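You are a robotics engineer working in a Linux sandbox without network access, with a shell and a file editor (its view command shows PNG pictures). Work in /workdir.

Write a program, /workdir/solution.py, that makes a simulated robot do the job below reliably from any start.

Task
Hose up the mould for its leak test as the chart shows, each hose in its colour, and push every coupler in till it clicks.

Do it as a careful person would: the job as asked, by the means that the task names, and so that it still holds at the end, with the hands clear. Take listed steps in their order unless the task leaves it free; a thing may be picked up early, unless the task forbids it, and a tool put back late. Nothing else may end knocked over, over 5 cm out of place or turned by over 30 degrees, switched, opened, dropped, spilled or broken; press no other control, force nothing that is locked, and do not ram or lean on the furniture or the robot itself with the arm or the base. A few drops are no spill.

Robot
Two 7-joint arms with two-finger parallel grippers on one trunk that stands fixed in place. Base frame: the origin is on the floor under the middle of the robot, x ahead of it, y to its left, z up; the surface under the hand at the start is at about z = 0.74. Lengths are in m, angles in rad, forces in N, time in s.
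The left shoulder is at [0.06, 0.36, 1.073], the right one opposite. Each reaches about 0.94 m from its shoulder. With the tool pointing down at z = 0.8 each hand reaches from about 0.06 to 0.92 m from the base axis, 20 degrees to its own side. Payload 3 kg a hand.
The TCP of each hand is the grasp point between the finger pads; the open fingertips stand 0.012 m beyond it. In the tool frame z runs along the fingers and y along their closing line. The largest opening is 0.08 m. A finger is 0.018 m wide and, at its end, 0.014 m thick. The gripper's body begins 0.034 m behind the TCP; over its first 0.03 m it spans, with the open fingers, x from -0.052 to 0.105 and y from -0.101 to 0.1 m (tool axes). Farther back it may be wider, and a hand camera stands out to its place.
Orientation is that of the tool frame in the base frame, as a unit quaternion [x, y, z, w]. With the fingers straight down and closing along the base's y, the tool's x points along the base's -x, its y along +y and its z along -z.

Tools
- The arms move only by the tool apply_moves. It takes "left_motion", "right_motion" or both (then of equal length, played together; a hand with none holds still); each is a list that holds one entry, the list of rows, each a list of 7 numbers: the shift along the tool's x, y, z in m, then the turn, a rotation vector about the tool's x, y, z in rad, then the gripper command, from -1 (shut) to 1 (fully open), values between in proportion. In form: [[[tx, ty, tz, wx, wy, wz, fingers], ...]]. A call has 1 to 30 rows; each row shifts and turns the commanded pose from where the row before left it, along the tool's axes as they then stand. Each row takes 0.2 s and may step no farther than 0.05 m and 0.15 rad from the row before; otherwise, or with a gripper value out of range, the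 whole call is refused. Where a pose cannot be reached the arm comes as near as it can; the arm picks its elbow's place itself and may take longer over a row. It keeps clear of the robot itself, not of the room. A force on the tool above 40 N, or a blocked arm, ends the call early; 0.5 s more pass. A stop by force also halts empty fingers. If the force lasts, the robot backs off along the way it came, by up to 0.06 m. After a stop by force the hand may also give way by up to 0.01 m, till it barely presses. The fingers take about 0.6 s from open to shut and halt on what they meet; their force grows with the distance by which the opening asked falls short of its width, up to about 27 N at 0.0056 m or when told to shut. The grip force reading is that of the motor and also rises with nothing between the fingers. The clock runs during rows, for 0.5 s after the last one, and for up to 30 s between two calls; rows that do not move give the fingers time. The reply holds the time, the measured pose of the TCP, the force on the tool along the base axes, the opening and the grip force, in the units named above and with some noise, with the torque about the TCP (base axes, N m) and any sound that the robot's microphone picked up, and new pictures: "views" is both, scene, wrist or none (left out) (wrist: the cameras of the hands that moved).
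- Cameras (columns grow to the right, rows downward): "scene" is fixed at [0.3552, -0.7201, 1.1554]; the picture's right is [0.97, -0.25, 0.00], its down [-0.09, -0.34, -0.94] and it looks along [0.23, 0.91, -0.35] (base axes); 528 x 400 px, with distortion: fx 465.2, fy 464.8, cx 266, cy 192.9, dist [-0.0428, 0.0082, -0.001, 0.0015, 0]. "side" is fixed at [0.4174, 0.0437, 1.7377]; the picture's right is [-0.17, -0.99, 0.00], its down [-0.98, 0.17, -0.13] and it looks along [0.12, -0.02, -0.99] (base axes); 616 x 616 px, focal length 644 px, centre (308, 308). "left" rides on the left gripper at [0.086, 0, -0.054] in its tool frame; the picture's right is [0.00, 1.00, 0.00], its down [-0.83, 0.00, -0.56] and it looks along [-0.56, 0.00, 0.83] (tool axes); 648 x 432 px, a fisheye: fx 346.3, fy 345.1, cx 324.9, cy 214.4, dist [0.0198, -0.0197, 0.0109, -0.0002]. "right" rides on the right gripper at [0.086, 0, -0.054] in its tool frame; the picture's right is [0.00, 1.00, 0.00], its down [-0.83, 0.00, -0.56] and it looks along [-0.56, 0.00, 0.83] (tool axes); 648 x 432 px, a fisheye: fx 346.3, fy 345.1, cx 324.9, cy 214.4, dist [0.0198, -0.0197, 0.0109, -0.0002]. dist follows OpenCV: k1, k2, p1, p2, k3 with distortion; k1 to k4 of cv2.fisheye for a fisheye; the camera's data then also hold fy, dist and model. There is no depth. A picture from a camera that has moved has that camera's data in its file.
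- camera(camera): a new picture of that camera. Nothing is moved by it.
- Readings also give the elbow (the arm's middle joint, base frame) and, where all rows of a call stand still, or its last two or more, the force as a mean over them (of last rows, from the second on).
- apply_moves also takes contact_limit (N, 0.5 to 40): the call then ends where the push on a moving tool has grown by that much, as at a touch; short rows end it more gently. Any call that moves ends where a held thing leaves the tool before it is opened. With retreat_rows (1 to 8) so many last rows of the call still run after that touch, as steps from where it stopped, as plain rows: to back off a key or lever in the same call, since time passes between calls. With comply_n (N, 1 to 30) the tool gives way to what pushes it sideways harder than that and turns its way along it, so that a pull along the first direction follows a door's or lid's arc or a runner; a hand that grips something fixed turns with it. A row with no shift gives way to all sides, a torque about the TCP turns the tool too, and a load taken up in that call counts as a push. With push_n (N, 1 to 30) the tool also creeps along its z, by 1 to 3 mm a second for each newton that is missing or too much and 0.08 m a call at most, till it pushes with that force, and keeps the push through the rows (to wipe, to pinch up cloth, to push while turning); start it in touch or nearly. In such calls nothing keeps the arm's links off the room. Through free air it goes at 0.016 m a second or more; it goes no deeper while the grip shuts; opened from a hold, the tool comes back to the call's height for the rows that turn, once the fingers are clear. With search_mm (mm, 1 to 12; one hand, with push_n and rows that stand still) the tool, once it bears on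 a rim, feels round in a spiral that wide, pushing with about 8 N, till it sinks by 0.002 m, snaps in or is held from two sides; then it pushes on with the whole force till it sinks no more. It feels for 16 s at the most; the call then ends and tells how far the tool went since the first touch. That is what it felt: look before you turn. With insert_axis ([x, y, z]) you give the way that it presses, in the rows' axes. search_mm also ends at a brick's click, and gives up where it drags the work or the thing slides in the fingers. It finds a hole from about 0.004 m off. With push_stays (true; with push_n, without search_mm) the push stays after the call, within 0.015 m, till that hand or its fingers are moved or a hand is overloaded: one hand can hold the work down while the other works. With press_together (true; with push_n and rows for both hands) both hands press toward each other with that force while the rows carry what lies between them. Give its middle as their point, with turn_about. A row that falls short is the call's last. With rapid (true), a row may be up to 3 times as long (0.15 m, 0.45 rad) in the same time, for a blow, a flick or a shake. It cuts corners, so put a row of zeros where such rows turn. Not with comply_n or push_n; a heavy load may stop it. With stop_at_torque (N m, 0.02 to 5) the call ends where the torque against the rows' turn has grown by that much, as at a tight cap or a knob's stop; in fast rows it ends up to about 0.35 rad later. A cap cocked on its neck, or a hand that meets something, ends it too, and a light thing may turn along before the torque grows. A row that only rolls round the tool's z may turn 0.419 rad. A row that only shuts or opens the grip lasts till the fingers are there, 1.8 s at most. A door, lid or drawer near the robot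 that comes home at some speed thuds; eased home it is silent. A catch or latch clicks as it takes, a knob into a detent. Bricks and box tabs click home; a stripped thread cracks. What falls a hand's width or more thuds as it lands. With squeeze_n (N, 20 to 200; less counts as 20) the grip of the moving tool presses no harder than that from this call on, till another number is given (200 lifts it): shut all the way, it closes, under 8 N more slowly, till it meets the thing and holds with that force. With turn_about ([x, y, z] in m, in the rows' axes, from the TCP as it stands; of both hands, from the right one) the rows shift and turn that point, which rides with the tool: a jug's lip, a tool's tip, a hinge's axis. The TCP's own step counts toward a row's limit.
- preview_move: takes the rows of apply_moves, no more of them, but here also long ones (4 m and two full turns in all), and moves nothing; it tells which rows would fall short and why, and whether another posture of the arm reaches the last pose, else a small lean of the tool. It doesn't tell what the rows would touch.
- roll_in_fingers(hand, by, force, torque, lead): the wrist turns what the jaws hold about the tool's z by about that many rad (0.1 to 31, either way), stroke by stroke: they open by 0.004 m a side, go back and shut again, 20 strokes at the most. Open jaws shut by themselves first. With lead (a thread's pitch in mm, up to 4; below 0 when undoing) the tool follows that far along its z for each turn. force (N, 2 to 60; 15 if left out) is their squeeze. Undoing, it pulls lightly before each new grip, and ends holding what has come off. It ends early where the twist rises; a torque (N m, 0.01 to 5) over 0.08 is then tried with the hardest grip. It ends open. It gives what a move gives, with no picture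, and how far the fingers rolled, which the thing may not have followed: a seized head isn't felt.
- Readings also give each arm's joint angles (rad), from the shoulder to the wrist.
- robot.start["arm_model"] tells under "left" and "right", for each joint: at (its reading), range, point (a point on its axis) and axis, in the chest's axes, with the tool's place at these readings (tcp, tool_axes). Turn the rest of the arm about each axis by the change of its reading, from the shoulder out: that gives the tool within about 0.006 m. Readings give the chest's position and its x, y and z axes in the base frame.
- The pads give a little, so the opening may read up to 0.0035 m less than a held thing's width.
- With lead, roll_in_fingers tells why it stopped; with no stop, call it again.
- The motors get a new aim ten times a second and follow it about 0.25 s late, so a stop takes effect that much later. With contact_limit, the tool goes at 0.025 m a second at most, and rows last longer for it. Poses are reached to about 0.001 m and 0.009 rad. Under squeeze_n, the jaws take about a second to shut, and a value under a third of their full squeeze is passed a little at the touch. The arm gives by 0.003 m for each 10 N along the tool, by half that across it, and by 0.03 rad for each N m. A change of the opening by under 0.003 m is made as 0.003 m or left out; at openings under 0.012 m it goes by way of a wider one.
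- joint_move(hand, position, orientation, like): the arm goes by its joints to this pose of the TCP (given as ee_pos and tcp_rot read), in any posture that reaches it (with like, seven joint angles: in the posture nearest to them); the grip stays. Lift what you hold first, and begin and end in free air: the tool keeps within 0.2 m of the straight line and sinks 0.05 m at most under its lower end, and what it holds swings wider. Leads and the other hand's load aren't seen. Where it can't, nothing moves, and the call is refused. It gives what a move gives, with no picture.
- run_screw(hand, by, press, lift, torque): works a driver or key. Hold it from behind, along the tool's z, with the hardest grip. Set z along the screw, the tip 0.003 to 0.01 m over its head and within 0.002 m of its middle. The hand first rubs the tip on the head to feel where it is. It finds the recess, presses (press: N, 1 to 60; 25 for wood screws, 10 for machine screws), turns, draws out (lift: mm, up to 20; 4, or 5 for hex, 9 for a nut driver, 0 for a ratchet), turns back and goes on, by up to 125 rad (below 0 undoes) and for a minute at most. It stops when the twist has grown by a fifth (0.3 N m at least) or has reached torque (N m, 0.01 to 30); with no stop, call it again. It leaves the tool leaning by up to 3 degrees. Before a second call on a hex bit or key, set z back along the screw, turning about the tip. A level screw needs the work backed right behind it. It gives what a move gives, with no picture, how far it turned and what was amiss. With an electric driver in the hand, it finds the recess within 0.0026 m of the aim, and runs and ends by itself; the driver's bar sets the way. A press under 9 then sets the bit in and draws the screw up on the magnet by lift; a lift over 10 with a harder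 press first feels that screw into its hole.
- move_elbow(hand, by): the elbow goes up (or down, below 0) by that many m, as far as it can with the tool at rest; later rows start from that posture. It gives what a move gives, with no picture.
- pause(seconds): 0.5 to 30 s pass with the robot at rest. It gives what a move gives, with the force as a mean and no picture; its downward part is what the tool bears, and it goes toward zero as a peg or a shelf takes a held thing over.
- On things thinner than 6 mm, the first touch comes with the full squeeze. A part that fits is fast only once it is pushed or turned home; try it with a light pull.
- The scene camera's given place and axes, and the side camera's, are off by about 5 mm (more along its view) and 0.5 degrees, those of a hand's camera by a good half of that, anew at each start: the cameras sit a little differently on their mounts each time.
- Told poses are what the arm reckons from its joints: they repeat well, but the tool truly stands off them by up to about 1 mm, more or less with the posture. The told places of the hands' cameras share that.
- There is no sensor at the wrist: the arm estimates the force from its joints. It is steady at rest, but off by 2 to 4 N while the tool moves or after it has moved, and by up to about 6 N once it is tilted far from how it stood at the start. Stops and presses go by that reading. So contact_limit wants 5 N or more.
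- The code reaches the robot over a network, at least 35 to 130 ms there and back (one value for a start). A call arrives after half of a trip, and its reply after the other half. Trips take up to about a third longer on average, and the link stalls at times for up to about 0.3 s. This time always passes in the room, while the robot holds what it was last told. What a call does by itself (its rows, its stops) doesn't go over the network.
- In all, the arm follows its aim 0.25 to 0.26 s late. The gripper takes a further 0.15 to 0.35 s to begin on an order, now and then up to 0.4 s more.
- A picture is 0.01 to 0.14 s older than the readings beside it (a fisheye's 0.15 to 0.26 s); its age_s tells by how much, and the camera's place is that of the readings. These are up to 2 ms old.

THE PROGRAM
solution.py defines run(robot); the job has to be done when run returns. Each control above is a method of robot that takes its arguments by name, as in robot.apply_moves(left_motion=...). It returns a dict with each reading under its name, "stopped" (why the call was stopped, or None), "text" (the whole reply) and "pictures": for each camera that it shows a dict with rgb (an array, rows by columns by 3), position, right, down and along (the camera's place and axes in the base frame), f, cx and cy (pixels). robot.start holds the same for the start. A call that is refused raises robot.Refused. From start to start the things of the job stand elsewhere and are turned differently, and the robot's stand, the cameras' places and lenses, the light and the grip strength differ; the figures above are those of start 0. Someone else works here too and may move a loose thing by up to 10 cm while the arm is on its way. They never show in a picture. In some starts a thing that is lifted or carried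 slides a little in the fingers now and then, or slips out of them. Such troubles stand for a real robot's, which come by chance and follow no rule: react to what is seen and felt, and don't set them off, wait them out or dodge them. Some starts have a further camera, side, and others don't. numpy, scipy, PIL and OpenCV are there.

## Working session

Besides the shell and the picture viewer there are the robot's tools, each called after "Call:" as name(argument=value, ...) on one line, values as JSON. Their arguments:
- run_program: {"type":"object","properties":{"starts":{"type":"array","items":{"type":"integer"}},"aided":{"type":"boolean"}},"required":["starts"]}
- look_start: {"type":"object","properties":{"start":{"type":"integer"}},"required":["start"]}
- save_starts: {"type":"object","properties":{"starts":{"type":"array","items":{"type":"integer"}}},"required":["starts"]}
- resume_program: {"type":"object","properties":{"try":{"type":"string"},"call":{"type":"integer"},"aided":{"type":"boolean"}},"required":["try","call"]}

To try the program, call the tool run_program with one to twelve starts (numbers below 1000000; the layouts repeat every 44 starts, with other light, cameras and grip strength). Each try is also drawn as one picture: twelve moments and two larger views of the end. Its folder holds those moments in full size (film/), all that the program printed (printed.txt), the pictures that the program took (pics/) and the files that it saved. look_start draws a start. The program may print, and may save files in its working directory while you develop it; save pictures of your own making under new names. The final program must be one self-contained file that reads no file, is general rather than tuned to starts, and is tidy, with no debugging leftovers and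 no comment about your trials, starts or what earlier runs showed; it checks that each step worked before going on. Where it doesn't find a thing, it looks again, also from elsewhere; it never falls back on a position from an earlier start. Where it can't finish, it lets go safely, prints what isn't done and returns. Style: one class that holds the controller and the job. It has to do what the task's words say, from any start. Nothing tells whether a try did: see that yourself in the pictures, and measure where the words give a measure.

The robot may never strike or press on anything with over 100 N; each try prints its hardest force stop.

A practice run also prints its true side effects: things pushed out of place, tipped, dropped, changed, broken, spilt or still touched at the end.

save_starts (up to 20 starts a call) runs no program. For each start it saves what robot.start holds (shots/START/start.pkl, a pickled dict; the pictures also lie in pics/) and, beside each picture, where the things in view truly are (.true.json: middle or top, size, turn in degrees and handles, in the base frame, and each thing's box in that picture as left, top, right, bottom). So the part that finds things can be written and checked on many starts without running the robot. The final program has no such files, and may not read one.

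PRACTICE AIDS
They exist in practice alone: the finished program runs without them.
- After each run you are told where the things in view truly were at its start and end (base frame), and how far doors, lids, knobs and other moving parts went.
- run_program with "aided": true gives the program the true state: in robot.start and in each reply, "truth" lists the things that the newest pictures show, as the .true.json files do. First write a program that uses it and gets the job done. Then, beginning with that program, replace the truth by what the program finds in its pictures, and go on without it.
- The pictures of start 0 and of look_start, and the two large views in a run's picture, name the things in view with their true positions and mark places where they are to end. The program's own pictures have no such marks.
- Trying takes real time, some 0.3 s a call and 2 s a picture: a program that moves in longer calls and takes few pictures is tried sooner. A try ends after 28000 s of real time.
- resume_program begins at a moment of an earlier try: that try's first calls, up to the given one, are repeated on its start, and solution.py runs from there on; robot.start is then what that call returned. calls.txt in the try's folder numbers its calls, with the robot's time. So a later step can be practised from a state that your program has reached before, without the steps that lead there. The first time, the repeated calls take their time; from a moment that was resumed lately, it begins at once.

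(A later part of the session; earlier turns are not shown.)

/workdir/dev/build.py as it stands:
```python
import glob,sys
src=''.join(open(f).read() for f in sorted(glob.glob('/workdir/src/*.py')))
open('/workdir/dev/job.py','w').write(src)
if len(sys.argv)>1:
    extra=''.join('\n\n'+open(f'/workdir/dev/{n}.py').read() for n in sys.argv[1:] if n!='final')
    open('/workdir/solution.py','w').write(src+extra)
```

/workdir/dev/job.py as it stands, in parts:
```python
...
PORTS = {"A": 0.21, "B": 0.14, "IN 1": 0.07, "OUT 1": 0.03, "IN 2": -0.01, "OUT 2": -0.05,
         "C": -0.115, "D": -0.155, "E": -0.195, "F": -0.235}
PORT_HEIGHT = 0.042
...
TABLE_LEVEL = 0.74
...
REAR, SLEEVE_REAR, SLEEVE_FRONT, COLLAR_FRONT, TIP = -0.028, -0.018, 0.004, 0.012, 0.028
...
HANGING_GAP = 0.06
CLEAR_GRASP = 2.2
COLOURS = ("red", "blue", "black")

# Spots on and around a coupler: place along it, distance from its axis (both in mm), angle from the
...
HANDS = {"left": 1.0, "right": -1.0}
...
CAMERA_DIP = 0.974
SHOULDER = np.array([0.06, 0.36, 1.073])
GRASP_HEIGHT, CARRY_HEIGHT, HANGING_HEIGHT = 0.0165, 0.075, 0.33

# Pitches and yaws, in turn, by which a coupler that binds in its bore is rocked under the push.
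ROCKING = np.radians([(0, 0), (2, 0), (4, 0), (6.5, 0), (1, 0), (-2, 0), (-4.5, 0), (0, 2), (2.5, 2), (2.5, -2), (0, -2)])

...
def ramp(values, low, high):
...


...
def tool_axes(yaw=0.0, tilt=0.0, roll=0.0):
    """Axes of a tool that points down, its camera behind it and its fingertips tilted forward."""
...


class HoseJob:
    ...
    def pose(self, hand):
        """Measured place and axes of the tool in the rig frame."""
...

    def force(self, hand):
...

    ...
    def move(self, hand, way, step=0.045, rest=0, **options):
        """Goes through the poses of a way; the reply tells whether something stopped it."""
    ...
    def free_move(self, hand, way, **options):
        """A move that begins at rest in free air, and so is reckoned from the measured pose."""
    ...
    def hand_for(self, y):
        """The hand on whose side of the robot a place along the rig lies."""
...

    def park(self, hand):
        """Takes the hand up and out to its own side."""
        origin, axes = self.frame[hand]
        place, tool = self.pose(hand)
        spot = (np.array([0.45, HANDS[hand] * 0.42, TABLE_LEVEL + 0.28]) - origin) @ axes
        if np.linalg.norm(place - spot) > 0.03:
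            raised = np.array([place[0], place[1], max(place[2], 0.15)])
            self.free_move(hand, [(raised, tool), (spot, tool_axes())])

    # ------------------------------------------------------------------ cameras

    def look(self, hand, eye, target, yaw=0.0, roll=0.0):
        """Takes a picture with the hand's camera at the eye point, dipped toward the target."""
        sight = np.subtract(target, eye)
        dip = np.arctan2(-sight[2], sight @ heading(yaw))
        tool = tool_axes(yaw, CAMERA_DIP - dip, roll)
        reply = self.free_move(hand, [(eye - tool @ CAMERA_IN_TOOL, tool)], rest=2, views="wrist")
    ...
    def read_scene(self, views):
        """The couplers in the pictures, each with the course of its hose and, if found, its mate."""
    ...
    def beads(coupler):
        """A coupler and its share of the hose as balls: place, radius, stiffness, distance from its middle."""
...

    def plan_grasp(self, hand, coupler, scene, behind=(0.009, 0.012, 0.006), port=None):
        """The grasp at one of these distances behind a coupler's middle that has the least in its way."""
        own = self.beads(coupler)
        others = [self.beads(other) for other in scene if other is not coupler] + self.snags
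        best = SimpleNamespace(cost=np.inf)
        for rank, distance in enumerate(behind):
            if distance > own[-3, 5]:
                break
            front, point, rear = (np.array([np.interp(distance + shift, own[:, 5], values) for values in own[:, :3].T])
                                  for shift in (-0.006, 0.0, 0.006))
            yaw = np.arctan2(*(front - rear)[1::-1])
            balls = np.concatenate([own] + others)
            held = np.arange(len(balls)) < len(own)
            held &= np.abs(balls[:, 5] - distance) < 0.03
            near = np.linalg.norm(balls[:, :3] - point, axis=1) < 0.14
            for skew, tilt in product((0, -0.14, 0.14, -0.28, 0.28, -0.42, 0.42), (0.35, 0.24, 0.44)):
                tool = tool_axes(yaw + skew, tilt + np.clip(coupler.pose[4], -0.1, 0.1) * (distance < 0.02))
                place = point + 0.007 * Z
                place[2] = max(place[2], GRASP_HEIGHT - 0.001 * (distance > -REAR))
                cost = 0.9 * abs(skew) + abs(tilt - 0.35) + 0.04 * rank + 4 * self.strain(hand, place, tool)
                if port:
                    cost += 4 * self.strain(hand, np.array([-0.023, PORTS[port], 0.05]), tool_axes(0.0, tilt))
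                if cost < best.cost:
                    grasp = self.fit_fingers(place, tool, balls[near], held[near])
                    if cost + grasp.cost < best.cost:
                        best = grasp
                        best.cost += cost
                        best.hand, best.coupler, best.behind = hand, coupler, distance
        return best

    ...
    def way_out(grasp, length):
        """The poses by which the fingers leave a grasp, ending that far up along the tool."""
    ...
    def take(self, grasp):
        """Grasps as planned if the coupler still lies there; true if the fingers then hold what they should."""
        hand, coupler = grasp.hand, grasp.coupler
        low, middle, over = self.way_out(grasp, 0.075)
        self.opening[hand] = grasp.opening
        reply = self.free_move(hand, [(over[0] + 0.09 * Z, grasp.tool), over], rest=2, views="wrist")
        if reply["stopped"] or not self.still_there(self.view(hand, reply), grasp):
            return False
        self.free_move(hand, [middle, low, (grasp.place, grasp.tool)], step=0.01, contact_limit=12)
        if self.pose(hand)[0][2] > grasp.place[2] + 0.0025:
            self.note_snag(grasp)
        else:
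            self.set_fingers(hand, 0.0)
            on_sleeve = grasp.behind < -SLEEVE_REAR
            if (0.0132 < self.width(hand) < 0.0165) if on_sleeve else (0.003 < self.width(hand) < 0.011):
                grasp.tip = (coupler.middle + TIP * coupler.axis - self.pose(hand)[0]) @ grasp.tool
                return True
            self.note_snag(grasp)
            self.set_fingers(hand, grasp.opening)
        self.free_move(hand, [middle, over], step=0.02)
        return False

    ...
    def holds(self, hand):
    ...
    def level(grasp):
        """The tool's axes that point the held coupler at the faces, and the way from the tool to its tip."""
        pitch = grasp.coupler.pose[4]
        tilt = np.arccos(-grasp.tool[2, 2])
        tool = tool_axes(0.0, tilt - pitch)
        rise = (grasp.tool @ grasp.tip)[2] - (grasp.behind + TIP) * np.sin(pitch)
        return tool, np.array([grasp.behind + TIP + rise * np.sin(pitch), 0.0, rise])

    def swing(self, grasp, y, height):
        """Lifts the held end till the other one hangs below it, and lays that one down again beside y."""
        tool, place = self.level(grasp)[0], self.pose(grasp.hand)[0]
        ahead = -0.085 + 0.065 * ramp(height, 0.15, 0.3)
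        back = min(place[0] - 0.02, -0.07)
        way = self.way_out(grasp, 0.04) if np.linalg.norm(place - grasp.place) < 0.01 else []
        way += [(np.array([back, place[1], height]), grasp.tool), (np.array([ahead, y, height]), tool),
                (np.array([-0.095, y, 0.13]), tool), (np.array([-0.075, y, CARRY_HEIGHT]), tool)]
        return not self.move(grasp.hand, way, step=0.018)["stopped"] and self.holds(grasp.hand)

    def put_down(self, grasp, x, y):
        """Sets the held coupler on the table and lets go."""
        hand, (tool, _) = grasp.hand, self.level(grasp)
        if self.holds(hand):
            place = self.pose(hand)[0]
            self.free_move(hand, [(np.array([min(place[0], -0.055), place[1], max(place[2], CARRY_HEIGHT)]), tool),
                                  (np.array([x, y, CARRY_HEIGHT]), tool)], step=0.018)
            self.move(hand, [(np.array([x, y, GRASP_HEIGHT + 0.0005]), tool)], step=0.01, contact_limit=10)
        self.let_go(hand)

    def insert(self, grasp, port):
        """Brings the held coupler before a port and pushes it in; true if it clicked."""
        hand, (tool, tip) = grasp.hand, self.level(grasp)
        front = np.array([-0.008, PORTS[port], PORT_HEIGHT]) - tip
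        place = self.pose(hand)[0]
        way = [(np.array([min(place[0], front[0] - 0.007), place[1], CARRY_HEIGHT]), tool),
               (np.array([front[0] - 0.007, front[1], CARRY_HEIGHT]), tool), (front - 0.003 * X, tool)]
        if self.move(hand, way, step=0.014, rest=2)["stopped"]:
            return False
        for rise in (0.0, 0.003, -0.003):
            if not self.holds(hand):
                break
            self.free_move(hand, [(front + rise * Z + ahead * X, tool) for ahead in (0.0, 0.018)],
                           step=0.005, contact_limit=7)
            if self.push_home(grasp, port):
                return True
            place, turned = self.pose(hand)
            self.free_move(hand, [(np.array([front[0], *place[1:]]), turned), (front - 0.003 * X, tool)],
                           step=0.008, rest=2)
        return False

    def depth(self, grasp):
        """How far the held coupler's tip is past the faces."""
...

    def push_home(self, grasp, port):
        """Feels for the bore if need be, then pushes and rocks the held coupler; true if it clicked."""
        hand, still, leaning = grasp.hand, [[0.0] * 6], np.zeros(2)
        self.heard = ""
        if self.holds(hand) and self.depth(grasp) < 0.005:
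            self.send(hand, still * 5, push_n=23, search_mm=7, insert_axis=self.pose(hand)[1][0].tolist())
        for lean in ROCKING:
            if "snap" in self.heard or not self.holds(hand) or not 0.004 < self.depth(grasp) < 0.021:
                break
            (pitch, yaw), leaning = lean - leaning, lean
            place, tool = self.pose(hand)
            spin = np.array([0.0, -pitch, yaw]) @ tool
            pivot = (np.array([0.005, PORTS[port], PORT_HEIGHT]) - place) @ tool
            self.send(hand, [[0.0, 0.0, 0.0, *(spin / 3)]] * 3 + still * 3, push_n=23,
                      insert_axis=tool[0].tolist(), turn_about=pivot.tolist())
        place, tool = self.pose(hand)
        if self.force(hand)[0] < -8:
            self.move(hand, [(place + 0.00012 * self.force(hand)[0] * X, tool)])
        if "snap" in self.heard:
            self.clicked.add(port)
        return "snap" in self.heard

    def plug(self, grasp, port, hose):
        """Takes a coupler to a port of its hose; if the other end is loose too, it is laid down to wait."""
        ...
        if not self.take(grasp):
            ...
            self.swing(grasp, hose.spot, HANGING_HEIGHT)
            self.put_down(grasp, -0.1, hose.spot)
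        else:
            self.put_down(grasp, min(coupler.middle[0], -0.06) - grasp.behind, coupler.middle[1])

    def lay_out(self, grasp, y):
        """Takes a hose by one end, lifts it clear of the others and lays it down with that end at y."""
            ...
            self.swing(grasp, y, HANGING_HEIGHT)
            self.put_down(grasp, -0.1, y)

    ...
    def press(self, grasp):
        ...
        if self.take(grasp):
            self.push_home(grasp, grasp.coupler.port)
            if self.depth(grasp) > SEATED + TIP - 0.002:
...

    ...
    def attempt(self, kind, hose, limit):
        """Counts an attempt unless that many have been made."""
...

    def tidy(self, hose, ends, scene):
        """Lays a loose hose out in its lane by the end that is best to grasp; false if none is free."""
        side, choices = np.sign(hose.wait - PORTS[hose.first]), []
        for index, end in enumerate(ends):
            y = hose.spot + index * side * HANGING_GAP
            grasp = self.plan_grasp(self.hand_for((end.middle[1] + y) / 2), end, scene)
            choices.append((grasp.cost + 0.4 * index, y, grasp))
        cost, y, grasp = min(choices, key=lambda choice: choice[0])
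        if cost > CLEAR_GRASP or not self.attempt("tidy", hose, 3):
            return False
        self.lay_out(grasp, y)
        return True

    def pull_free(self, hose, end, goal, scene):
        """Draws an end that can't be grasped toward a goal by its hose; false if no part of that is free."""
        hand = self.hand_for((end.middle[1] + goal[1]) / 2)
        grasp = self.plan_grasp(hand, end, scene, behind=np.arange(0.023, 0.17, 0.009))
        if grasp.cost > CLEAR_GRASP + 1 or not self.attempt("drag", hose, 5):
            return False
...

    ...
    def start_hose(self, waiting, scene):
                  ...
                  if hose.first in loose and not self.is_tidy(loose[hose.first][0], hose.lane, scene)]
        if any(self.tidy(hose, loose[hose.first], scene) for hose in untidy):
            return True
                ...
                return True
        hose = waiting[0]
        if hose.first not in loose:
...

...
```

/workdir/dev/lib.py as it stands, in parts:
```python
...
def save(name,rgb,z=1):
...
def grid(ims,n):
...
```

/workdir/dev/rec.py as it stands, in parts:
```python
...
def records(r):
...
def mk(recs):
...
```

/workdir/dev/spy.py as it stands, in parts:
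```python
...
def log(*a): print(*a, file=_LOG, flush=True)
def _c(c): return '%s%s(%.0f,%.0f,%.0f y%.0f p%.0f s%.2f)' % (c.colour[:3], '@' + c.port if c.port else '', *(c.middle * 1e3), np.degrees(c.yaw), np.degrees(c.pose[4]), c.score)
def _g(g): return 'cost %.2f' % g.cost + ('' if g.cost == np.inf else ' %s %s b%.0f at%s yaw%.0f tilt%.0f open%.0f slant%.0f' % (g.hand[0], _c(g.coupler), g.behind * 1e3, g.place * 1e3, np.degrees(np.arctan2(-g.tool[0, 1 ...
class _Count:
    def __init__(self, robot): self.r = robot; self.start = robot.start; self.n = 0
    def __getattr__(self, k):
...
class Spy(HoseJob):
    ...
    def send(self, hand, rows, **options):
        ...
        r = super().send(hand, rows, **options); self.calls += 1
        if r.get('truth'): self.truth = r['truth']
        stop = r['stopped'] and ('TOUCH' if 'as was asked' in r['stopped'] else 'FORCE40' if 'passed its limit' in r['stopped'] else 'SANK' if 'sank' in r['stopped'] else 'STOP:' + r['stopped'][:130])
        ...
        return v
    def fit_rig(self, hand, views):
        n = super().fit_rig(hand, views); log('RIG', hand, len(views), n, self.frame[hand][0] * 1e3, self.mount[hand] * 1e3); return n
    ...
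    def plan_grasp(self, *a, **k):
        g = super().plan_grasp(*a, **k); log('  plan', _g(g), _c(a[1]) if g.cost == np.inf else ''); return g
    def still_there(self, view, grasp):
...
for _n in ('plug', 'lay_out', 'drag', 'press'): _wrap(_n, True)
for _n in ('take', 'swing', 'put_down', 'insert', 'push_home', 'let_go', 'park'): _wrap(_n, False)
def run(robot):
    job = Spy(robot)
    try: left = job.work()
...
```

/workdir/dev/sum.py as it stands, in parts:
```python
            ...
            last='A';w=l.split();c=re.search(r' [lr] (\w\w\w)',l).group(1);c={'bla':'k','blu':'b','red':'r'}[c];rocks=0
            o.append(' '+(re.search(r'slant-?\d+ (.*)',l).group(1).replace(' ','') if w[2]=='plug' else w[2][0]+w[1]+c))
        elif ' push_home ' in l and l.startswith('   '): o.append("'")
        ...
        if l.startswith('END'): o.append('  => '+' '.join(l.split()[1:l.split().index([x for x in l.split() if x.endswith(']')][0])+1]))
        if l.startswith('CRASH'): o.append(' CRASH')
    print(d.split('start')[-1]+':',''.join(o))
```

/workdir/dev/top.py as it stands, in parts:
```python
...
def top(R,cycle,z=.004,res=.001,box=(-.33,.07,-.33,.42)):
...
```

Call:
run_program(starts=[21], aided=true)

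```text
start 21: the program ran to its end; ended at 21 s after 8 calls; force stops 0; side effects: none; picture: runs/017_start21/film.png
truly, at the start (base frame, m): blue hose middle [0.559, -0.071, 0.744]; blue coupler middle [0.671, -0.064, 0.748], turned -97.0 degrees; blue coupler middle [0.666, -0.105, 0.748], turned -97.0 degrees; blue hose middle [0.574, 0.061, 0.744]; blue coupler middle [0.687, 0.073, 0.748], turned -95.0 degrees; blue coupler middle [0.678, 0.018, 0.748], turned -100.0 degrees; red hose middle [0.559, 0.113, 0.754]; red coupler middle [0.629, 0.19, 0.748], turned 147.0 degrees; red coupler middle [0.648, 0.177, 0.749], turned 117.0 degrees; red hose middle [0.552, -0.171, 0.744]; red coupler middle [0.662, -0.163, 0.748], turned -96.0 degrees; red coupler middle [0.658, -0.204, 0.748], turned -96.0 degrees; black hose middle [0.554, -0.337, 0.744]; black coupler middle [0.644, -0.294, 0.748], turned -76.0 degrees; black coupler middle [0.654, -0.335, 0.748], turned -76.0 degrees; return spring middle [0.605, 0.285, 0.75], turned -90.0 degrees
truly, at the end (base frame, m): blue hose middle [0.559, -0.071, 0.744]; blue coupler middle [0.671, -0.064, 0.748], turned -97.0 degrees; blue coupler middle [0.666, -0.105, 0.748], turned -97.0 degrees; blue hose middle [0.574, 0.061, 0.744]; blue coupler middle [0.687, 0.073, 0.748], turned -95.0 degrees; blue coupler middle [0.678, 0.018, 0.748], turned -100.0 degrees; red hose middle [0.559, 0.113, 0.754]; red coupler middle [0.629, 0.19, 0.748], turned 147.0 degrees; red coupler middle [0.648, 0.177, 0.749], turned 117.0 degrees; red hose middle [0.552, -0.171, 0.744]; red coupler middle [0.662, -0.163, 0.748], turned -96.0 degrees; red coupler middle [0.658, -0.204, 0.748], turned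 -96.0 degrees; black hose middle [0.554, -0.337, 0.744]; black coupler middle [0.644, -0.294, 0.748], turned -76.0 degrees; black coupler middle [0.654, -0.335, 0.748], turned -76.0 degrees; hose chart middle [0.931, -0.037, 0.883], turned -88.0 degrees
{'at': [0.31678, 0.04136, 0.08273, 2.0553, -0.00384, 1.04598, 0.40212], 'range': [[-2.86234, 2.86234], [-1.72788, 1.72788], [-2.86234, 2.86234], [0.10472, 3.03687], [-2.86234, 2.86234], [-0.57596, 3.12414], [-3.64774, 2.07694]], 'point': [[0.06, 0.36, 0.0], [0.06, 0.36, 0.0], [0.0724, 0.3559, 0.3157], [0.1483, 0.3239, 0.3123], [0.4923, 0.1782, 0.191], [0.4923, 0.1782, 0.191], [0.5732, 0.1439, 0.0839]], 'axis': [[0.0, 0.0, -1.0], [0.3115, 0.9503, 0.0], [-0.0393, 0.0129, -0.9991], [0.3889, 0.9213, -0.0034], [-0.7962, 0.338, 0.5019], [0.3907, 0.9205, -0.0001], [0.0009, -0.0003, 1.0]], 'slides': [False, False, False, False, False, False, False], 'tcp': [0.5731, 0.1439, -0.0161], 'tool_axes': [[-1.0, -0.0007, 0.0009], [-0.0007, 1.0, 0.0003], [-0.0009, 0.0003, -1.0]]}
[-100.9  248.1  101.2] [0.485, 0.489, -0.154, 2.178, -0.33, 0.157, 0.672] [0.2609, 0.269, 1.314] None
[-119.   251.9  329.3] [0.447, 0.012, -0.072, 2.162, -0.202, 0.651, 0.517] [0.14, 0.3279, 1.3881] None
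[-20.1  79.9 329.8] [0.559, 0.525, -0.005, 1.422, -0.225, 0.908, 0.67] [0.255, 0.2381, 1.305] None
[-73.8  81.   75.1] [0.654, 0.756, -0.101, 1.738, -0.358, 0.374, 0.908] [0.285, 0.198, 1.2459] None
[-53.   30.   75.3] [0.67, 0.88, -0.066, 1.497, -0.318, 0.508, 0.894] [0.2949, 0.18, 1.2109] None
[-47.1  29.8  50.2] [0.667, 0.944, -0.072, 1.454, -0.319, 0.48, 0.894] [0.3032, 0.1759, 1.1919] None
['stopped', 'text', 't', 'left_ee_pos', 'left_tcp_rot', 'left_wrist_force', 'left_wrist_torque', 'left_grip_width', 'left_grip_force', 'left_joint angles', 'left_elbow', 'right_ee_pos', 'right_tcp_rot', 'right_wrist_force', 'right_wrist_torque', 'right_grip_width', 'right_grip_force', 'right_joint angles', 'right_elbow', "left joints allow a turn about the tool's z of", 'chest position', 'chest axes', 'truth', 'pictures']
 1.0, 0.0, 0.001]
right_wrist_force: [1.5, 0.8, 0.3]
right_wrist_torque: [-0.2, 0.02, -0.18]
right_grip_width: 0.0801
right_grip_force: 0.0
right_joint angles: [-0.051, -0.407, -0.103, 2.632, -0.051, 0.915, -0.112]
right_elbow: [0.0101, -0.366, 1.3959]
left joints allow a turn about the tool's z of: [4.887, -1.745]
chest position: [-0.0, -0.0002, 1.0728]
chest axes: [[1.0, 0.0, 0.0], [0.0, 1.0, 0.0], [0.0, 0.0, 1.0]]
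```

```bash
cd /workdir/dev && python3 - <<'E'
from rec import *
for s in (21,2,7):
    R=[];f=open(f'/workdir/runs/016_start{s}/views.pkl','rb')
    try:
        while 1:R.append(pickle.load(f))
    except EOFError: pass
    for h in ('left','right'):
        seen=set()
        for x in R:
            if x['tag']=='survey' and x['hand']==h and x['cycle'] not in seen:
                seen.add(x['cycle'])
                if x['cycle'] in (1,4,8,14,19,22): print(s,h[0],x['cycle'],np.round(x['reading'][h+'_joint angles'],2),np.round(x['reading'][h+'_elbow'],2))
E
```

```text
21 l 1 [ 0.3   0.18 -0.01  2.11  0.08  1.06  0.25] [0.19 0.32 1.37]
21 l 4 [ 1.28  0.37 -1.04  2.08  0.4   1.14  0.01] [0.17 0.23 1.35]
21 l 8 [ 1.26  0.34 -1.02  2.09  0.38  1.12  0.02] [0.17 0.24 1.36]
21 l 14 [ 2.19 -0.7  -1.76  2.07 -0.64  1.23  0.76] [0.25 0.49 1.3 ]
21 l 19 [ 2.17 -0.86 -1.69  2.04 -0.77  1.33  0.85] [0.27 0.52 1.27]
21 l 22 [ 2.15 -1.2  -1.54  2.02 -1.04  1.56  1.  ] [0.29 0.56 1.19]
21 r 1 [-0.3   0.49  0.32  1.87 -0.17  1.01  0.12] [ 0.28 -0.4   1.32]
21 r 4 [-0.2   0.47  0.21  1.88 -0.11  1.    0.08] [ 0.27 -0.38  1.32]
21 r 8 [-0.06  0.46  0.06  1.88 -0.03  1.    0.03] [ 0.28 -0.37  1.32]
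21 r 14 [-0.13  0.47  0.14  1.87 -0.08  1.    0.06] [ 0.28 -0.38  1.32]
21 r 19 [ 2.11 -1.08 -1.84  1.8  -1.01  1.39  0.6 ] [ 0.28 -0.57  1.2 ]
21 r 22 [ 2.06 -1.36 -1.64  1.78 -1.26  1.61  0.68] [ 0.28 -0.6   1.13]
2 l 1 [ 0.22  0.28 -0.04  1.96  0.05  1.11  0.17] [0.22 0.33 1.35]
2 l 4 [ 0.2   0.29 -0.01  1.95  0.05  1.12  0.17] [0.23 0.33 1.35]
2 l 8 [0.12 0.28 0.08 1.96 0.03 1.12 0.18] [0.23 0.33 1.35]
2 l 14 [ 0.16  0.61 -0.06  1.63  0.06  1.09  0.08] [0.31 0.33 1.29]
2 l 19 [ 0.39  0.64 -0.33  1.63  0.23  1.11 -0.03] [0.3  0.29 1.28]
2 l 22 [ 0.73  0.33 -0.59  1.96  0.23  1.13  0.03] [0.21 0.28 1.35]
2 r 1 [-0.09  0.61  0.19  1.65 -0.1   1.09  0.14] [ 0.31 -0.37  1.29]
2 r 4 [ 0.12  0.6  -0.05  1.64  0.05  1.09  0.04] [ 0.3  -0.34  1.29]
2 r 8 [ 0.49  0.67 -0.51  1.64  0.35  1.13 -0.13] [ 0.3  -0.28  1.28]
2 r 14 [ 2.11 -1.02 -1.66  1.9  -0.92  1.48  0.76] [ 0.27 -0.55  1.23]
2 r 19 [ 2.16 -0.75 -1.83  1.93 -0.68  1.31  0.62] [ 0.25 -0.51  1.29]
2 r 22 [ 2.28 -1.38 -1.66  1.56 -1.25  1.63  0.67] [ 0.32 -0.54  1.13]
7 l 1 [ 0.06  0.26 -0.04  1.99  0.02  1.11 -0.  ] [0.22 0.35 1.36]
7 l 4 [ 0.1   0.26 -0.09  2.    0.03  1.1  -0.  ] [0.22 0.35 1.36]
7 l 8 [ 0.44  0.29 -0.46  1.99  0.13  1.11 -0.08] [0.22 0.32 1.36]
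7 l 14 [ 2.02 -0.76 -1.82  1.95 -0.71  1.32  0.51] [0.23 0.54 1.29]
7 l 19 [ 0.47  0.3  -0.48  1.98  0.14  1.12 -0.09] [0.22 0.32 1.35]
7 l 22 [ 1.98 -0.96 -1.69  1.92 -0.88  1.45  0.61] [0.24 0.57 1.25]
7 r 1 [ 0.06  0.65  0.2   1.57 -0.09  1.13  0.27] [ 0.31 -0.33  1.27]
7 r 4 [ 0.13  0.65  0.11  1.57 -0.03  1.12  0.23] [ 0.31 -0.32  1.28]
7 r 8 [-0.22  0.73  0.55  1.56 -0.33  1.16  0.41] [ 0.33 -0.38  1.26]
7 r 14 [-0.18  0.71  0.5   1.56 -0.3   1.15  0.39] [ 0.32 -0.37  1.27]
7 r 19 [-0.34  0.78  0.7   1.55 -0.47  1.19  0.48] [ 0.33 -0.4   1.25]
7 r 22 [-0.36  0.8   0.74  1.55 -0.49  1.2   0.49] [ 0.33 -0.4   1.25]
```

```bash
cd /workdir/dev && python3 - <<'E'
from top import *
ims=[]
for s,cs,box in ((8,(1,4,5,7,9,10),(-.33,.04,-.25,.15)),(13,(1,3,6,7,9,11),(-.33,.04,-.1,.3))):
    R=records(f'/workdir/runs/016_start{s}')
    ims+=[top(R,c,box=box) for c in cs]
ims=[i[:370,:400] for i in ims]
save('a',grid(ims,4),.85)
E
grep -E "^ACT" ../runs/016_start8/log.txt ../runs/016_start13/log.txt -h| sed -E 's/ s0\.[0-9]+//g; s/ tilt[0-9]+//' | grep -v plug | cut -c5-130
```

```text
1 lay_out cost 0.00 l red(-162,214,8 y-0 p-0) b9 at[-171.2  213.5   16.5] yaw-0 open30 slant0 0.31
2 lay_out cost 1.27 l blu(-95,-18,9 y10 p-7) b9 at[-103.8  -22.1   17.3] yaw10 open21 slant0 0.005
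3 lay_out cost 0.00 l blu(-90,7,9 y-2 p-1) b9 at[-99.5   6.9  16.5] yaw-2 open30 slant0 0.005
4 lay_out cost 0.00 l blu(-91,6,9 y-0 p-2) b9 at[-99.7   6.5  16.5] yaw-0 open30 slant0 0.005
5 drag cost 0.31 r red(-135,-79,9 y-23 p-1) b68 at[-199.4  -51.5   21.7] yaw-21 open30 slant0 [ 30.1 -19.    0. ]
6 drag cost 0.40 r red(-104,-91,9 y-18 p-2) b113 at[-211.   -57.7   23.7] yaw-9 open30 slant0 [-29.2 -19.3   0. ]
7 drag cost 0.30 r red(-128,-91,9 y-9 p-5) b77 at[-205.1  -78.3   25.9] yaw-10 open30 slant0 [34.3 -6.9  0. ]
8 drag cost 0.20 r red(-95,-97,10 y-8 p-2) b68 at[-160.8  -86.4   26.3] yaw-12 open30 slant0 [-34.6   5.2   0. ]
9 drag cost 0.24 r red(-130,-93,9 y-9 p-4) b77 at[-207.1  -78.8   26.3] yaw-8 open30 slant0 [34.8 -4.   0. ]
16 drag cost 0.36 l red(-94,-94,9 y-7 p-4) b104 at[-200.3  -79.5   23. ] yaw-2 open30 slant0 [-3.6 79.9  0. ]
17 lay_out cost 0.00 l red(-125,-73,8 y-48 p0) b9 at[-131.3  -66.5   16.5] yaw-48 open30 slant0 0.31
18 lay_out cost 0.00 l blu(-63,145,9 y-2 p0) b9 at[-72.  145.1  16.5] yaw-2 open30 slant0 0.175
1 lay_out cost 0.00 r red(-46,-124,9 y3 p0) b9 at[ -55.3 -124.7   16.5] yaw3 open30 slant0 -0.095
2 lay_out cost 0.00 l red(-94,-95,9 y8 p-0) b9 at[-102.4  -96.6   16.5] yaw8 open30 slant0 -0.095
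3 drag cost 0.48 l blu(-89,110,9 y25 p-3) b131 at[-208.4   55.2   30.2] yaw33 open30 slant0 [-24.   76.3   0. ]
4 lay_out cost 1.31 l blu(-67,1,8 y-39 p-1) b12 at[-74.5  10.6  16.5] yaw-39 open21 slant0 0.065
5 lay_out cost 0.00 l blu(-80,13,9 y-3 p-2) b9 at[-88.6  13.5  16.5] yaw-3 open30 slant0 0.005
6 lay_out cost 0.00 l blu(-90,4,8 y-2 p-2) b9 at[-99.4   4.   16.5] yaw-2 open30 slant0 0.005
7 drag cost 0.24 l blu(-81,160,9 y35 p-3) b77 at[-143.8  116.2   22.5] yaw30 open30 slant0 [-34.4  17.6   0. ]
8 drag cost 0.40 l blu(-110,172,9 y32 p-5) b104 at[-197.1  116.6   20.1] yaw31 open25 slant0 [ 4.7 34.7  0. ]
9 drag cost 0.32 l blu(-101,201,8 y30 p-2) b95 at[-183.5  151.8   23. ] yaw30 open30 slant0 [-11.  -33.2   0. ]
10 drag cost 0.20 l blu(-114,172,8 y33 p-4) b68 at[-173.2  132.9   22.7] yaw30 open30 slant0 [27.1 22.1  0. ]
25 drag cost 0.12 l red(-67,227,8 y-31 p-2) b50 at[-111.5  253.2   15.5] yaw-32 open30 slant0 [-52.   27.5   0. ]
26 drag cost 0.24 l red(-120,252,8 y-30 p-0) b68 at[-181.   285.7   15.5] yaw-25 open25 slant0 [34.3 -6.7  0. ]
27 drag cost 0.31 l red(-85,246,9 y-30 p-0) b77 at[-154.4  281.3   15.5] yaw-26 open25 slant0 [-34.5   5.9   0. ]
28 lay_out cost 0.43 l red(-120,250,8 y-28 p-1) b9 at[-128.1  254.5   16.5] yaw-28 open21 slant0 0.25
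```

View /workdir/tmp/a.png

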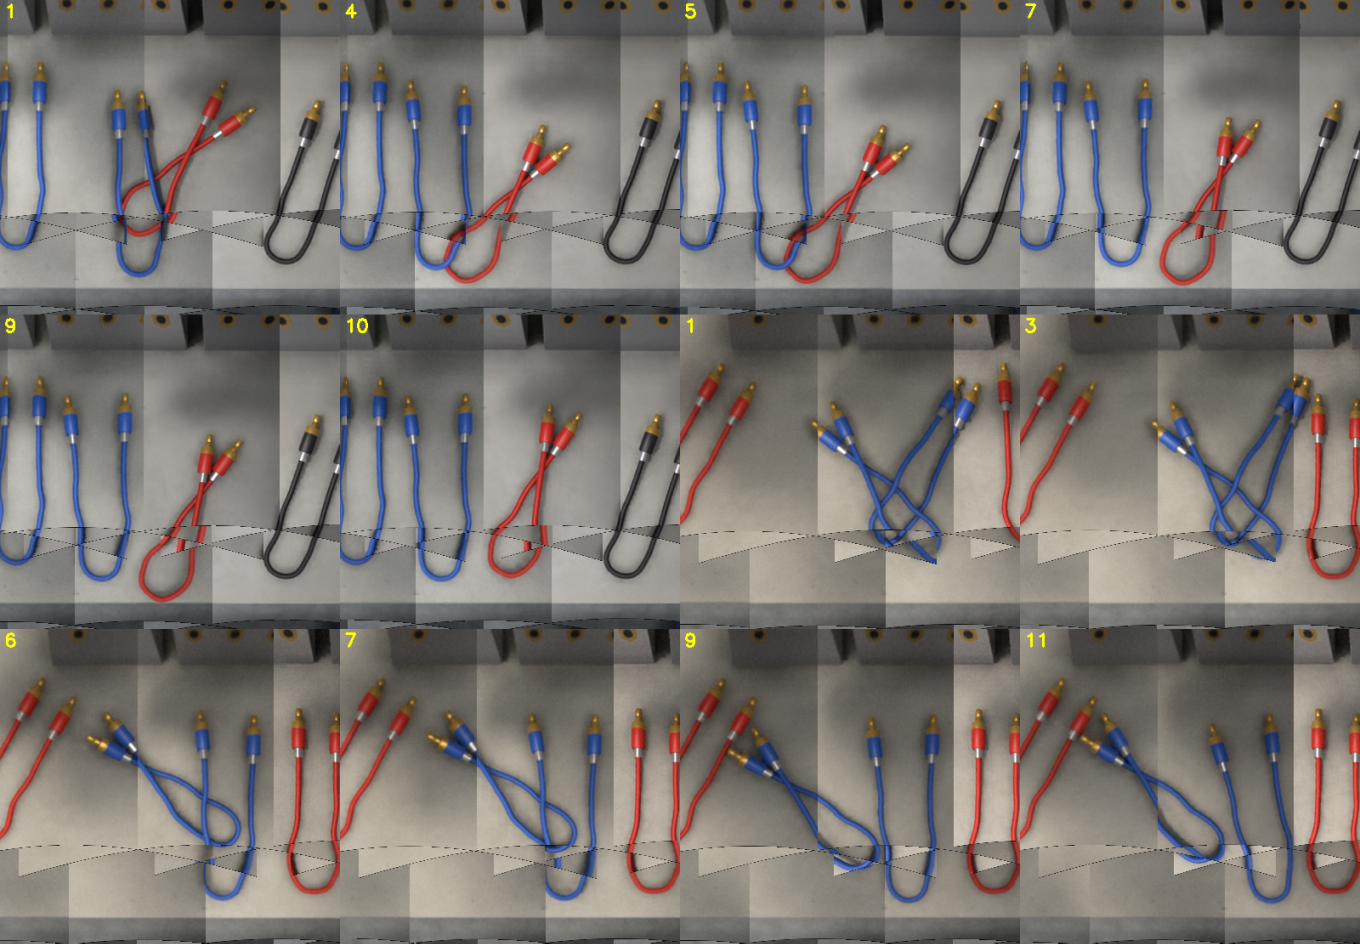

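```bash
cd /workdir && awk '/^ACT .* IN 2$/{n=22} n>0{print; n--}' runs/016_start9/log.txt | grep -E "ACT|insert|push" | cut -c1-120; awk '/^ACT .* OUT 2$/&&!d{n=34;d=1} n>0{print; n--}' runs/016_start21/log.txt | grep -E "ACT|insert|push" | cut -c1-120| sed -n '1,12p;22,26p'; grep -B3 FORCE40 runs/016_start13/log.txt | cut -c1-120; cd dev; python3 - <<'E'
from rec import *
for s,cs in ((8,(1,5,9,17,18)),(13,(1,7,11)),(9,(1,3)),(7,(3,5,8)),(21,(1,4))):
    R=records(f'/workdir/runs/016_start{s}')
    for cy in cs:
        j,V=mk([x for x in R if x['tag']=='survey' and x['cycle']==cy]);C=j.read_scene(V)
        for c in C:
            if c.mate and not c.port and not c.mate.port and c.middle[1]<c.mate.middle[1]:
                a,b=j.beads(c),j.beads(c.mate);a=a[(a[:,5]>0.018)&(a[:,5]<.15)];b=b[(b[:,5]>0.018)&(b[:,5]<.15)]
                d=np.linalg.norm(a[:,None,:2]-b[None,:,:2],axis=2);i,k=np.unravel_index(d.argmin(),d.shape)
                if d.min()<.006: print(s,cy,c.colour,'d%.1f at %.0f %.0f'%(d.min()*1e3,a[i,5]*1e3,b[k,5]*1e3),'z',round(a[i,2]*1e3,1),round(b[k,2]*1e3,1),'mean',round(a[max(i-6,0):i+7,2].mean()*1e3,1),round(b[max(k-6,0):k+7,2].mean()*1e3,1),'all',round(a[:,2].mean()*1e3,1),round(b[:,2].mean()*1e3,1),'pitch',np.degrees([c.pose[4],c.mate.pose[4]]).round(),'yaw',np.degrees([c.yaw,c.mate.yaw]).round())
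E
```

```text
ACT 12 plug cost 0.22 l blu(-98,32,8 y58 p-1 s0.80) b9 at[-102.8   24.8   16.5] yaw50 tilt19 open30 slant0 IN 2
    256 t=672 insert l [-48.9 -10.2  50.3] F [-2.   4.4 -1.6] w14.3   
    257 t=673 insert l [-36.4 -10.1  50.7] F [-2.4  2.6 -4.5] w14.3 TOUCH  
    258 t=681 push_home l [-29.  -10.4  49.2] F [-3.7  3.2 -2.2] w14.3 SANK  
    259 t=683 push_home l [-28.5 -10.5  49.5] F [-25.9   8.3   4.4] w14.3   
    260 t=685 push_home l [-28.5 -10.6  49. ] F [-21.5   9.7   3.8] w14.3   
    261 t=687 push_home l [-28.3 -10.8  48.8] F [-21.9   9.2   4.8] w14.4   
    262 t=688 push_home l [-28.5 -10.8  48.6] F [-24.2   8.    5.6] w14.4   
    263 t=690 push_home l [-27.6 -10.7  49.1] F [-25.6  10.9   5.1] w14.4   
    264 t=692 push_home l [-26.2 -10.6  50.6] F [-21.5   7.2   1.9] w14.4   
    265 t=694 push_home l [-23.6 -10.5  51.6] F [-21.    8.7   2.6] w14.4   
    266 t=696 push_home l [-23.3 -11.1  50.8] F [-20.4   5.9   5.6] w14.4   
    267 t=698 push_home l [-23.5 -11.   50.7] F [-20.6   9.3   6.9] w14.4   
    268 t=699 push_home l [-23.1  -9.9  50.9] F [-23.7   8.8   7.2] w14.4   
    269 t=701 push_home l [-19.5  -9.8  51.5] F [-13.9   5.3   4.2] w14.4  snap 
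    270 t=702 push_home l [-19.5  -9.8  51.4] F [-10.6   5.5   4.4] w14.4   
ACT 14 plug cost 0.22 r red(-83,-105,8 y50 p-0 s0.87) b9 at[ -88.8 -111.9   16.5] yaw42 tilt20 open30 slant0 OUT 2
    285 t=704 insert r [-48.8 -49.7  47.9] F [-0.1  2.4  0.7] w14.3   
    286 t=705 insert r [-38.8 -49.7  48.3] F [-1.7  1.  -0.5] w14.0 TOUCH  
    287 t=722 push_home r [-36.6 -45.2  46.2] F [-11.9  -1.2  -1.1] w14.0   
    288 t=723 push_home r [-36.7 -45.1  46.4] F [-7.9  0.6 -0.2] w14.0   
  FAILED push_home
    289 t=725 insert r [-46.3 -49.6  51.1] F [0.4 1.9 1.7] w14.0   
    290 t=726 insert r [-36.9 -51.3  51.1] F [-2.1  1.6  0.7] w14.0 TOUCH  
    291 t=743 push_home r [-36.6 -52.6  57.1] F [-8.1  5.   0.7] w14.0   
    292 t=744 push_home r [-36.6 -53.   57.3] F [-6.2  3.8  0.4] w14.0   
  FAILED push_home
    293 t=746 insert r [-46.3 -51.2  50. ] F [-1.   1.3  0.7] w14.0   
    303 t=779 push_home r [-28.9 -50.2  33.8] F [-23.9  -1.    3.2] w14.3   
    304 t=781 push_home r [-28.7 -50.4  32.5] F [-23.8  -1.1   4.5] w14.3   
    305 t=782 push_home r [-28.5 -48.7  32.7] F [-23.   -1.1   2.7] w14.3   
    306 t=784 push_home r [-28.7 -48.8  33.6] F [-24.4  -2.2   2.4] w14.3   
    307 t=785 push_home r [-28.8 -48.8  33.8] F [-12.   -1.1  -0.8] w14.3   
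  plan cost 0.31 l red(-85,246,9 y-30 p-0 s0.80) b77 at[-154.4  281.3   15.5] yaw-26 tilt20 open25 slant0 
ACT 27 drag cost 0.31 l red(-85,246,9 y-30 p-0 s0.80) b77 at[-154.4  281.3   15.5] yaw-26 tilt20 open25 slant0 [-34.5   
    464 t=1193 take l [-178.2  292.5   86.7] F [ 1.2  1.5 -0.3] w24.8   
    465 t=1197 take l [-154.   281.5   16. ] F [ 0.7  1.9 -0.8] w24.8 FORCE40  
8 1 red d1.3 at 60 60 z 6.4 11.6 mean 6.4 11.6 all 5.4 12.7 pitch [ 0. -0.] yaw [-55. -27.]
8 5 red d1.7 at 53 49 z 5.7 12.1 mean 5.7 12.1 all 4.6 12.7 pitch [ 6. -1.] yaw [-50. -23.]
8 9 red d1.6 at 49 38 z 7.6 13.9 mean 7.9 14.0 all 7.2 15.8 pitch [ 0. -4.] yaw [-37.  -9.]
8 17 red d0.8 at 88 84 z 5.7 10.0 mean 5.6 10.0 all 5.5 10.0 pitch [ 0. -1.] yaw [-48.  -3.]
13 1 blue d0.4 at 53 53 z 13.3 9.9 mean 13.9 9.8 all 18.4 9.3 pitch [-5.  0.] yaw [25. 52.]
13 7 blue d1.0 at 49 46 z 11.1 6.7 mean 11.9 6.7 all 13.5 4.7 pitch [-3.  0.] yaw [35. 63.]
13 11 blue d1.6 at 46 42 z 13.6 10.0 mean 13.5 8.8 all 14.8 5.3 pitch [-3.  0.] yaw [29. 60.]
9 1 red d0.8 at 49 49 z 8.7 10.8 mean 7.9 10.9 all 6.4 15.7 pitch [ 0. -1.] yaw [14. 42.]
9 3 red d1.4 at 80 77 z 7.1 15.8 mean 7.3 15.8 all 7.1 16.7 pitch [-1. -1.] yaw [13. 53.]
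7 3 red d1.2 at 77 77 z 15.8 10.6 mean 15.6 10.5 all 15.3 9.0 pitch [ 0. -1.] yaw [16. 48.]
21 1 red d1.1 at 46 42 z 15.0 8.7 mean 14.9 8.7 all 17.5 8.7 pitch [-5.  0.] yaw [27. 57.]
21 4 red d0.7 at 46 38 z 12.0 7.2 mean 12.0 7.6 all 13.9 5.6 pitch [-5.  0.] yaw [-5. 25.]
```

```bash
cd /workdir && cat > dev/ed.py <<'E'
def sub(f,a,b):
    s=open(f).read();assert s.count(a)==1,(f,a,s.count(a));open(f,'w').write(s.replace(a,b))
def between(f,a,b,new):
    s=open(f).read();i=s.index(a);k=s.index(b,i) if b else len(s);open(f,'w').write(s[:i]+new+s[k:])
H,I,M,C,G,S,P,A,J=['/workdir/src/'+n+'.py' for n in ('00_head','10_init','20_move','30_camera','40_rig','50_see','60_plan','70_act','80_job')]
SPY='/workdir/dev/spy.py'
E
cd dev && python3 - <<'E'
from ed import *
between(H,"ROCKING =","\n","ROCKING = np.radians([(0, 0), (2, 0), (-2, 0), (0, 2), (0, -2), (4, 0), (2, 2), (2, -2), (-2, -2), (-2, 2), (-4, 0)])")
sub(H,"CLEAR_GRASP = 2.2\n","CLEAR_GRASP = 2.2\nON_SLEEVE, ON_HOSE = (0.009, 0.012, 0.006), np.arange(0.032, 0.15, 0.009)\n")
sub(H,"SHOULDER = np.array([0.06, 0.36, 1.073])\n","SHOULDER = np.array([0.06, 0.36, 1.073])\nELBOW_UP = [0.0, 0.2, 0.0, 2.0, 0.0, 1.0, 0.0]\n")
between(M,"    def park(",None,'''    def park(self, hand):
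        """Takes the hand up and out to its own side, and unwinds the arm if its joints have drifted."""
        origin, axes = self.frame[hand]
        place, tool = self.pose(hand)
        spot = (np.array([0.58, HANDS[hand] * 0.42, TABLE_LEVEL + 0.28]) - origin) @ axes
        if np.linalg.norm(place - spot) > 0.03:
            raised = np.array([place[0], place[1], max(place[2], 0.15)])
            self.free_move(hand, [(raised, tool), (spot, tool_axes())])
        if abs(self.reading[hand + "_joint angles"][2]) > 0.3:
            try:
                self.reading.update(self.robot.joint_move(
                    hand=hand, position=(origin + axes @ spot).tolist(), like=ELBOW_UP,
                    orientation=Rotation.from_matrix(axes @ tool_axes()).as_quat().tolist()))
            except self.robot.Refused:
                pass
''')
sub(P,"behind=(0.009, 0.012, 0.006)","behind=ON_SLEEVE")
sub(A,'''        self.free_move(hand, [middle, low, (grasp.place, grasp.tool)], step=0.01, contact_limit=12)
''','''        last = [(grasp.place + rise * Z, grasp.tool) for rise in (0.003, 0.002, 0.001, 0.0)]
        self.free_move(hand, [middle, low] + last, step=0.01, contact_limit=12)
''')
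sub(A,"        pitch = grasp.coupler.pose[4]\n","        pitch = grasp.coupler.pose[4] if grasp.behind < -SLEEVE_REAR else 0.0\n")
between(A,"    def swing(","    def put_down(",'''    def swing(self, grasp, y, height):
        """Lifts the held end till the other one hangs below it, and lays that one down again beside y."""
        tool, place = self.level(grasp)[0], self.pose(grasp.hand)[0]
        short = grasp.behind - ON_SLEEVE[0]
        ahead = -0.085 + 0.065 * ramp(height, 0.15, 0.3) - 0.5 * short
        back, height = min(place[0] - 0.02, -0.07 - short), height - 0.6 * short
        way = self.way_out(grasp, 0.04) if np.linalg.norm(place - grasp.place) < 0.01 else []
        way += [(np.array([back, place[1], height]), grasp.tool), (np.array([ahead, y, height]), tool),
                (np.array([-0.095 - short, y, 0.13]), tool), (np.array([-0.075 - short, y, CARRY_HEIGHT]), tool)]
        return not self.move(grasp.hand, way, step=0.018)["stopped"] and self.holds(grasp.hand)

''')
sub(A,'''        """Sets the held coupler on the table and lets go."""
        hand, (tool, _) = grasp.hand, self.level(grasp)
''','''        """Sets the held end on the table, its coupler's middle at x and y, and lets go."""
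        hand, (tool, _), x = grasp.hand, self.level(grasp), x - grasp.behind
''')
sub(A,"self.put_down(grasp, -0.1, hose.spot)","self.put_down(grasp, -0.09, hose.spot)")
sub(A,"self.put_down(grasp, min(coupler.middle[0], -0.06) - grasp.behind, coupler.middle[1])","self.put_down(grasp, min(coupler.middle[0], -0.06), coupler.middle[1])")
sub(A,"self.put_down(grasp, -0.1, y)","self.put_down(grasp, -0.09, y)")
sub(A,'''            if not self.holds(hand):
                break
            self.free_move(hand, [(front + rise''','''            if not self.holds(hand) or np.linalg.norm(self.pose(hand)[0] - front) > 0.009:
                break
            self.free_move(hand, [(front + rise''')
sub(A,"if self.push_home(grasp, port):","if self.push_home(grasp, port, front[2]):")
between(A,"    def push_home(","    def plug(",'''    def push_home(self, grasp, port, height):
        """Feels for the bore if need be, then pushes and rocks the held coupler; true if it clicked.

        With a level coupler the tool would meet the bore at that height; a miss shows the coupler's pitch.
        """
        hand, still, leaning = grasp.hand, [[0.0] * 6], np.zeros(2)
        self.heard = ""
        if self.holds(hand) and self.depth(grasp) < 0.005:
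            self.send(hand, still * 5, push_n=23, search_mm=7, insert_axis=self.pose(hand)[1][0].tolist())
        dip = (self.pose(hand)[0][2] - height) / (grasp.behind + TIP)
        for lean in [leaning, *(ROCKING + [np.clip(dip, -0.25, 0.25), 0.0])]:
            if "snap" in self.heard or not self.holds(hand) or not 0.004 < self.depth(grasp) < 0.021:
                break
            (pitch, yaw), leaning = lean - leaning, lean
            place, tool = self.pose(hand)
            spin = np.array([0.0, -pitch, yaw]) @ tool
            pivot = (np.array([0.005, PORTS[port], PORT_HEIGHT]) - place) @ tool
            self.send(hand, [[0.0, 0.0, 0.0, *(spin / 3)]] * 3 + still * 3, push_n=23,
                      insert_axis=tool[0].tolist(), turn_about=pivot.tolist())
        place, tool = self.pose(hand)
        if self.force(hand)[0] < -8:
            self.move(hand, [(place + 0.00012 * self.force(hand)[0] * X, tool)])
        if "snap" in self.heard:
            self.clicked.add(port)
        return "snap" in self.heard

''')
sub(A,"self.push_home(grasp, grasp.coupler.port)","self.push_home(grasp, grasp.coupler.port, grasp.place[2])")
between(J,"    def tidy(","    def pull_free(",'''    def tidy(self, hose, ends, scene):
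        """Lays a loose hose out in its lane, by its upper leg if they cross; false if no part is free."""
        side, choices = np.sign(hose.wait - PORTS[hose.first]), []
        heights = [end.course[:16, 2].mean() for end in ends]
        for index, end in enumerate(ends):
            y = hose.spot + index * side * HANGING_GAP
            beneath = heights[index] < max(heights) - 0.003 and self.tries["tidy", hose.first] != 2
            for extra, behind in ((0.0, ON_SLEEVE), (0.8, ON_HOSE)):
                grasp = self.plan_grasp(self.hand_for((end.middle[1] + y) / 2), end, scene, behind)
                if grasp.cost < CLEAR_GRASP:
                    choices.append((grasp.cost + extra + 0.4 * index + 3.0 * beneath, y, grasp))
        if not choices or not self.attempt("tidy", hose, 5):
            return False
        _, y, grasp = min(choices, key=lambda choice: choice[0])
        self.lay_out(grasp, y)
        return True

''')
sub(J,"behind=np.arange(0.023, 0.17, 0.009))","ON_HOSE)")
between(J,"        if any(self.tidy(","        hose = waiting[0]",'''        untidy.sort(key=lambda hose: self.tries["tidy", hose.first])
        if any(self.tries["tidy", hose.first] < 3 and self.tidy(hose, loose[hose.first], scene) for hose in untidy):
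            return True
''')
sub(SPY,"    def fit_rig(","""    def park(self, hand):
        old = self.tag; self.tag = 'park'; n = self.robot.n; c = self.calls; super().park(hand); self.tag = old
        if self.robot.n - n > self.calls - c: log('JOINT', hand, np.round(self.before, 2).tolist(), '->', np.round(self.reading[hand + '_joint angles'], 2).tolist(), self.reading['stopped'], self.pose(hand)[0] * 1e3)
        self.calls = self.robot.n
    def fit_rig(""")
sub(SPY,"if r.get('truth'): self.truth = r['truth']","self.before = r[hand + '_joint angles']")
sub(SPY,"'let_go', 'park')","'let_go')")
sub(SPY,"job = Spy(robot)","job = Spy(_Count(robot))")
sub(SPY,"self.start = robot.start; self.n = 0","self.start = robot.start; self.n = 0; self.Refused = robot.Refused")
sub(SPY,"g = super().plan_grasp(*a, **k); log('  plan', _g(g), _c(a[1]) if g.cost == np.inf else ''); return g","g = super().plan_grasp(*a, **k); log('  plan', _g(g), _c(a[1]) if g.cost == np.inf else ''); return g")
sub('sum.py',"w[2][0]+w[1]+c))","w[2][0]+w[1]+c+('h' if int(re.search(r' b(\\d+) ',l).group(1))>20 else '')))")
sub('sum.py',"        if l.startswith('CRASH')","        if l.startswith('JOINT'): o.append('j')\n        if l.startswith('CRASH')")
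E
cd .. && python3 dev/build.py spy && python3 -c "import solution" && rm -f log.txt views.pkl
```

```text
(no output)
```

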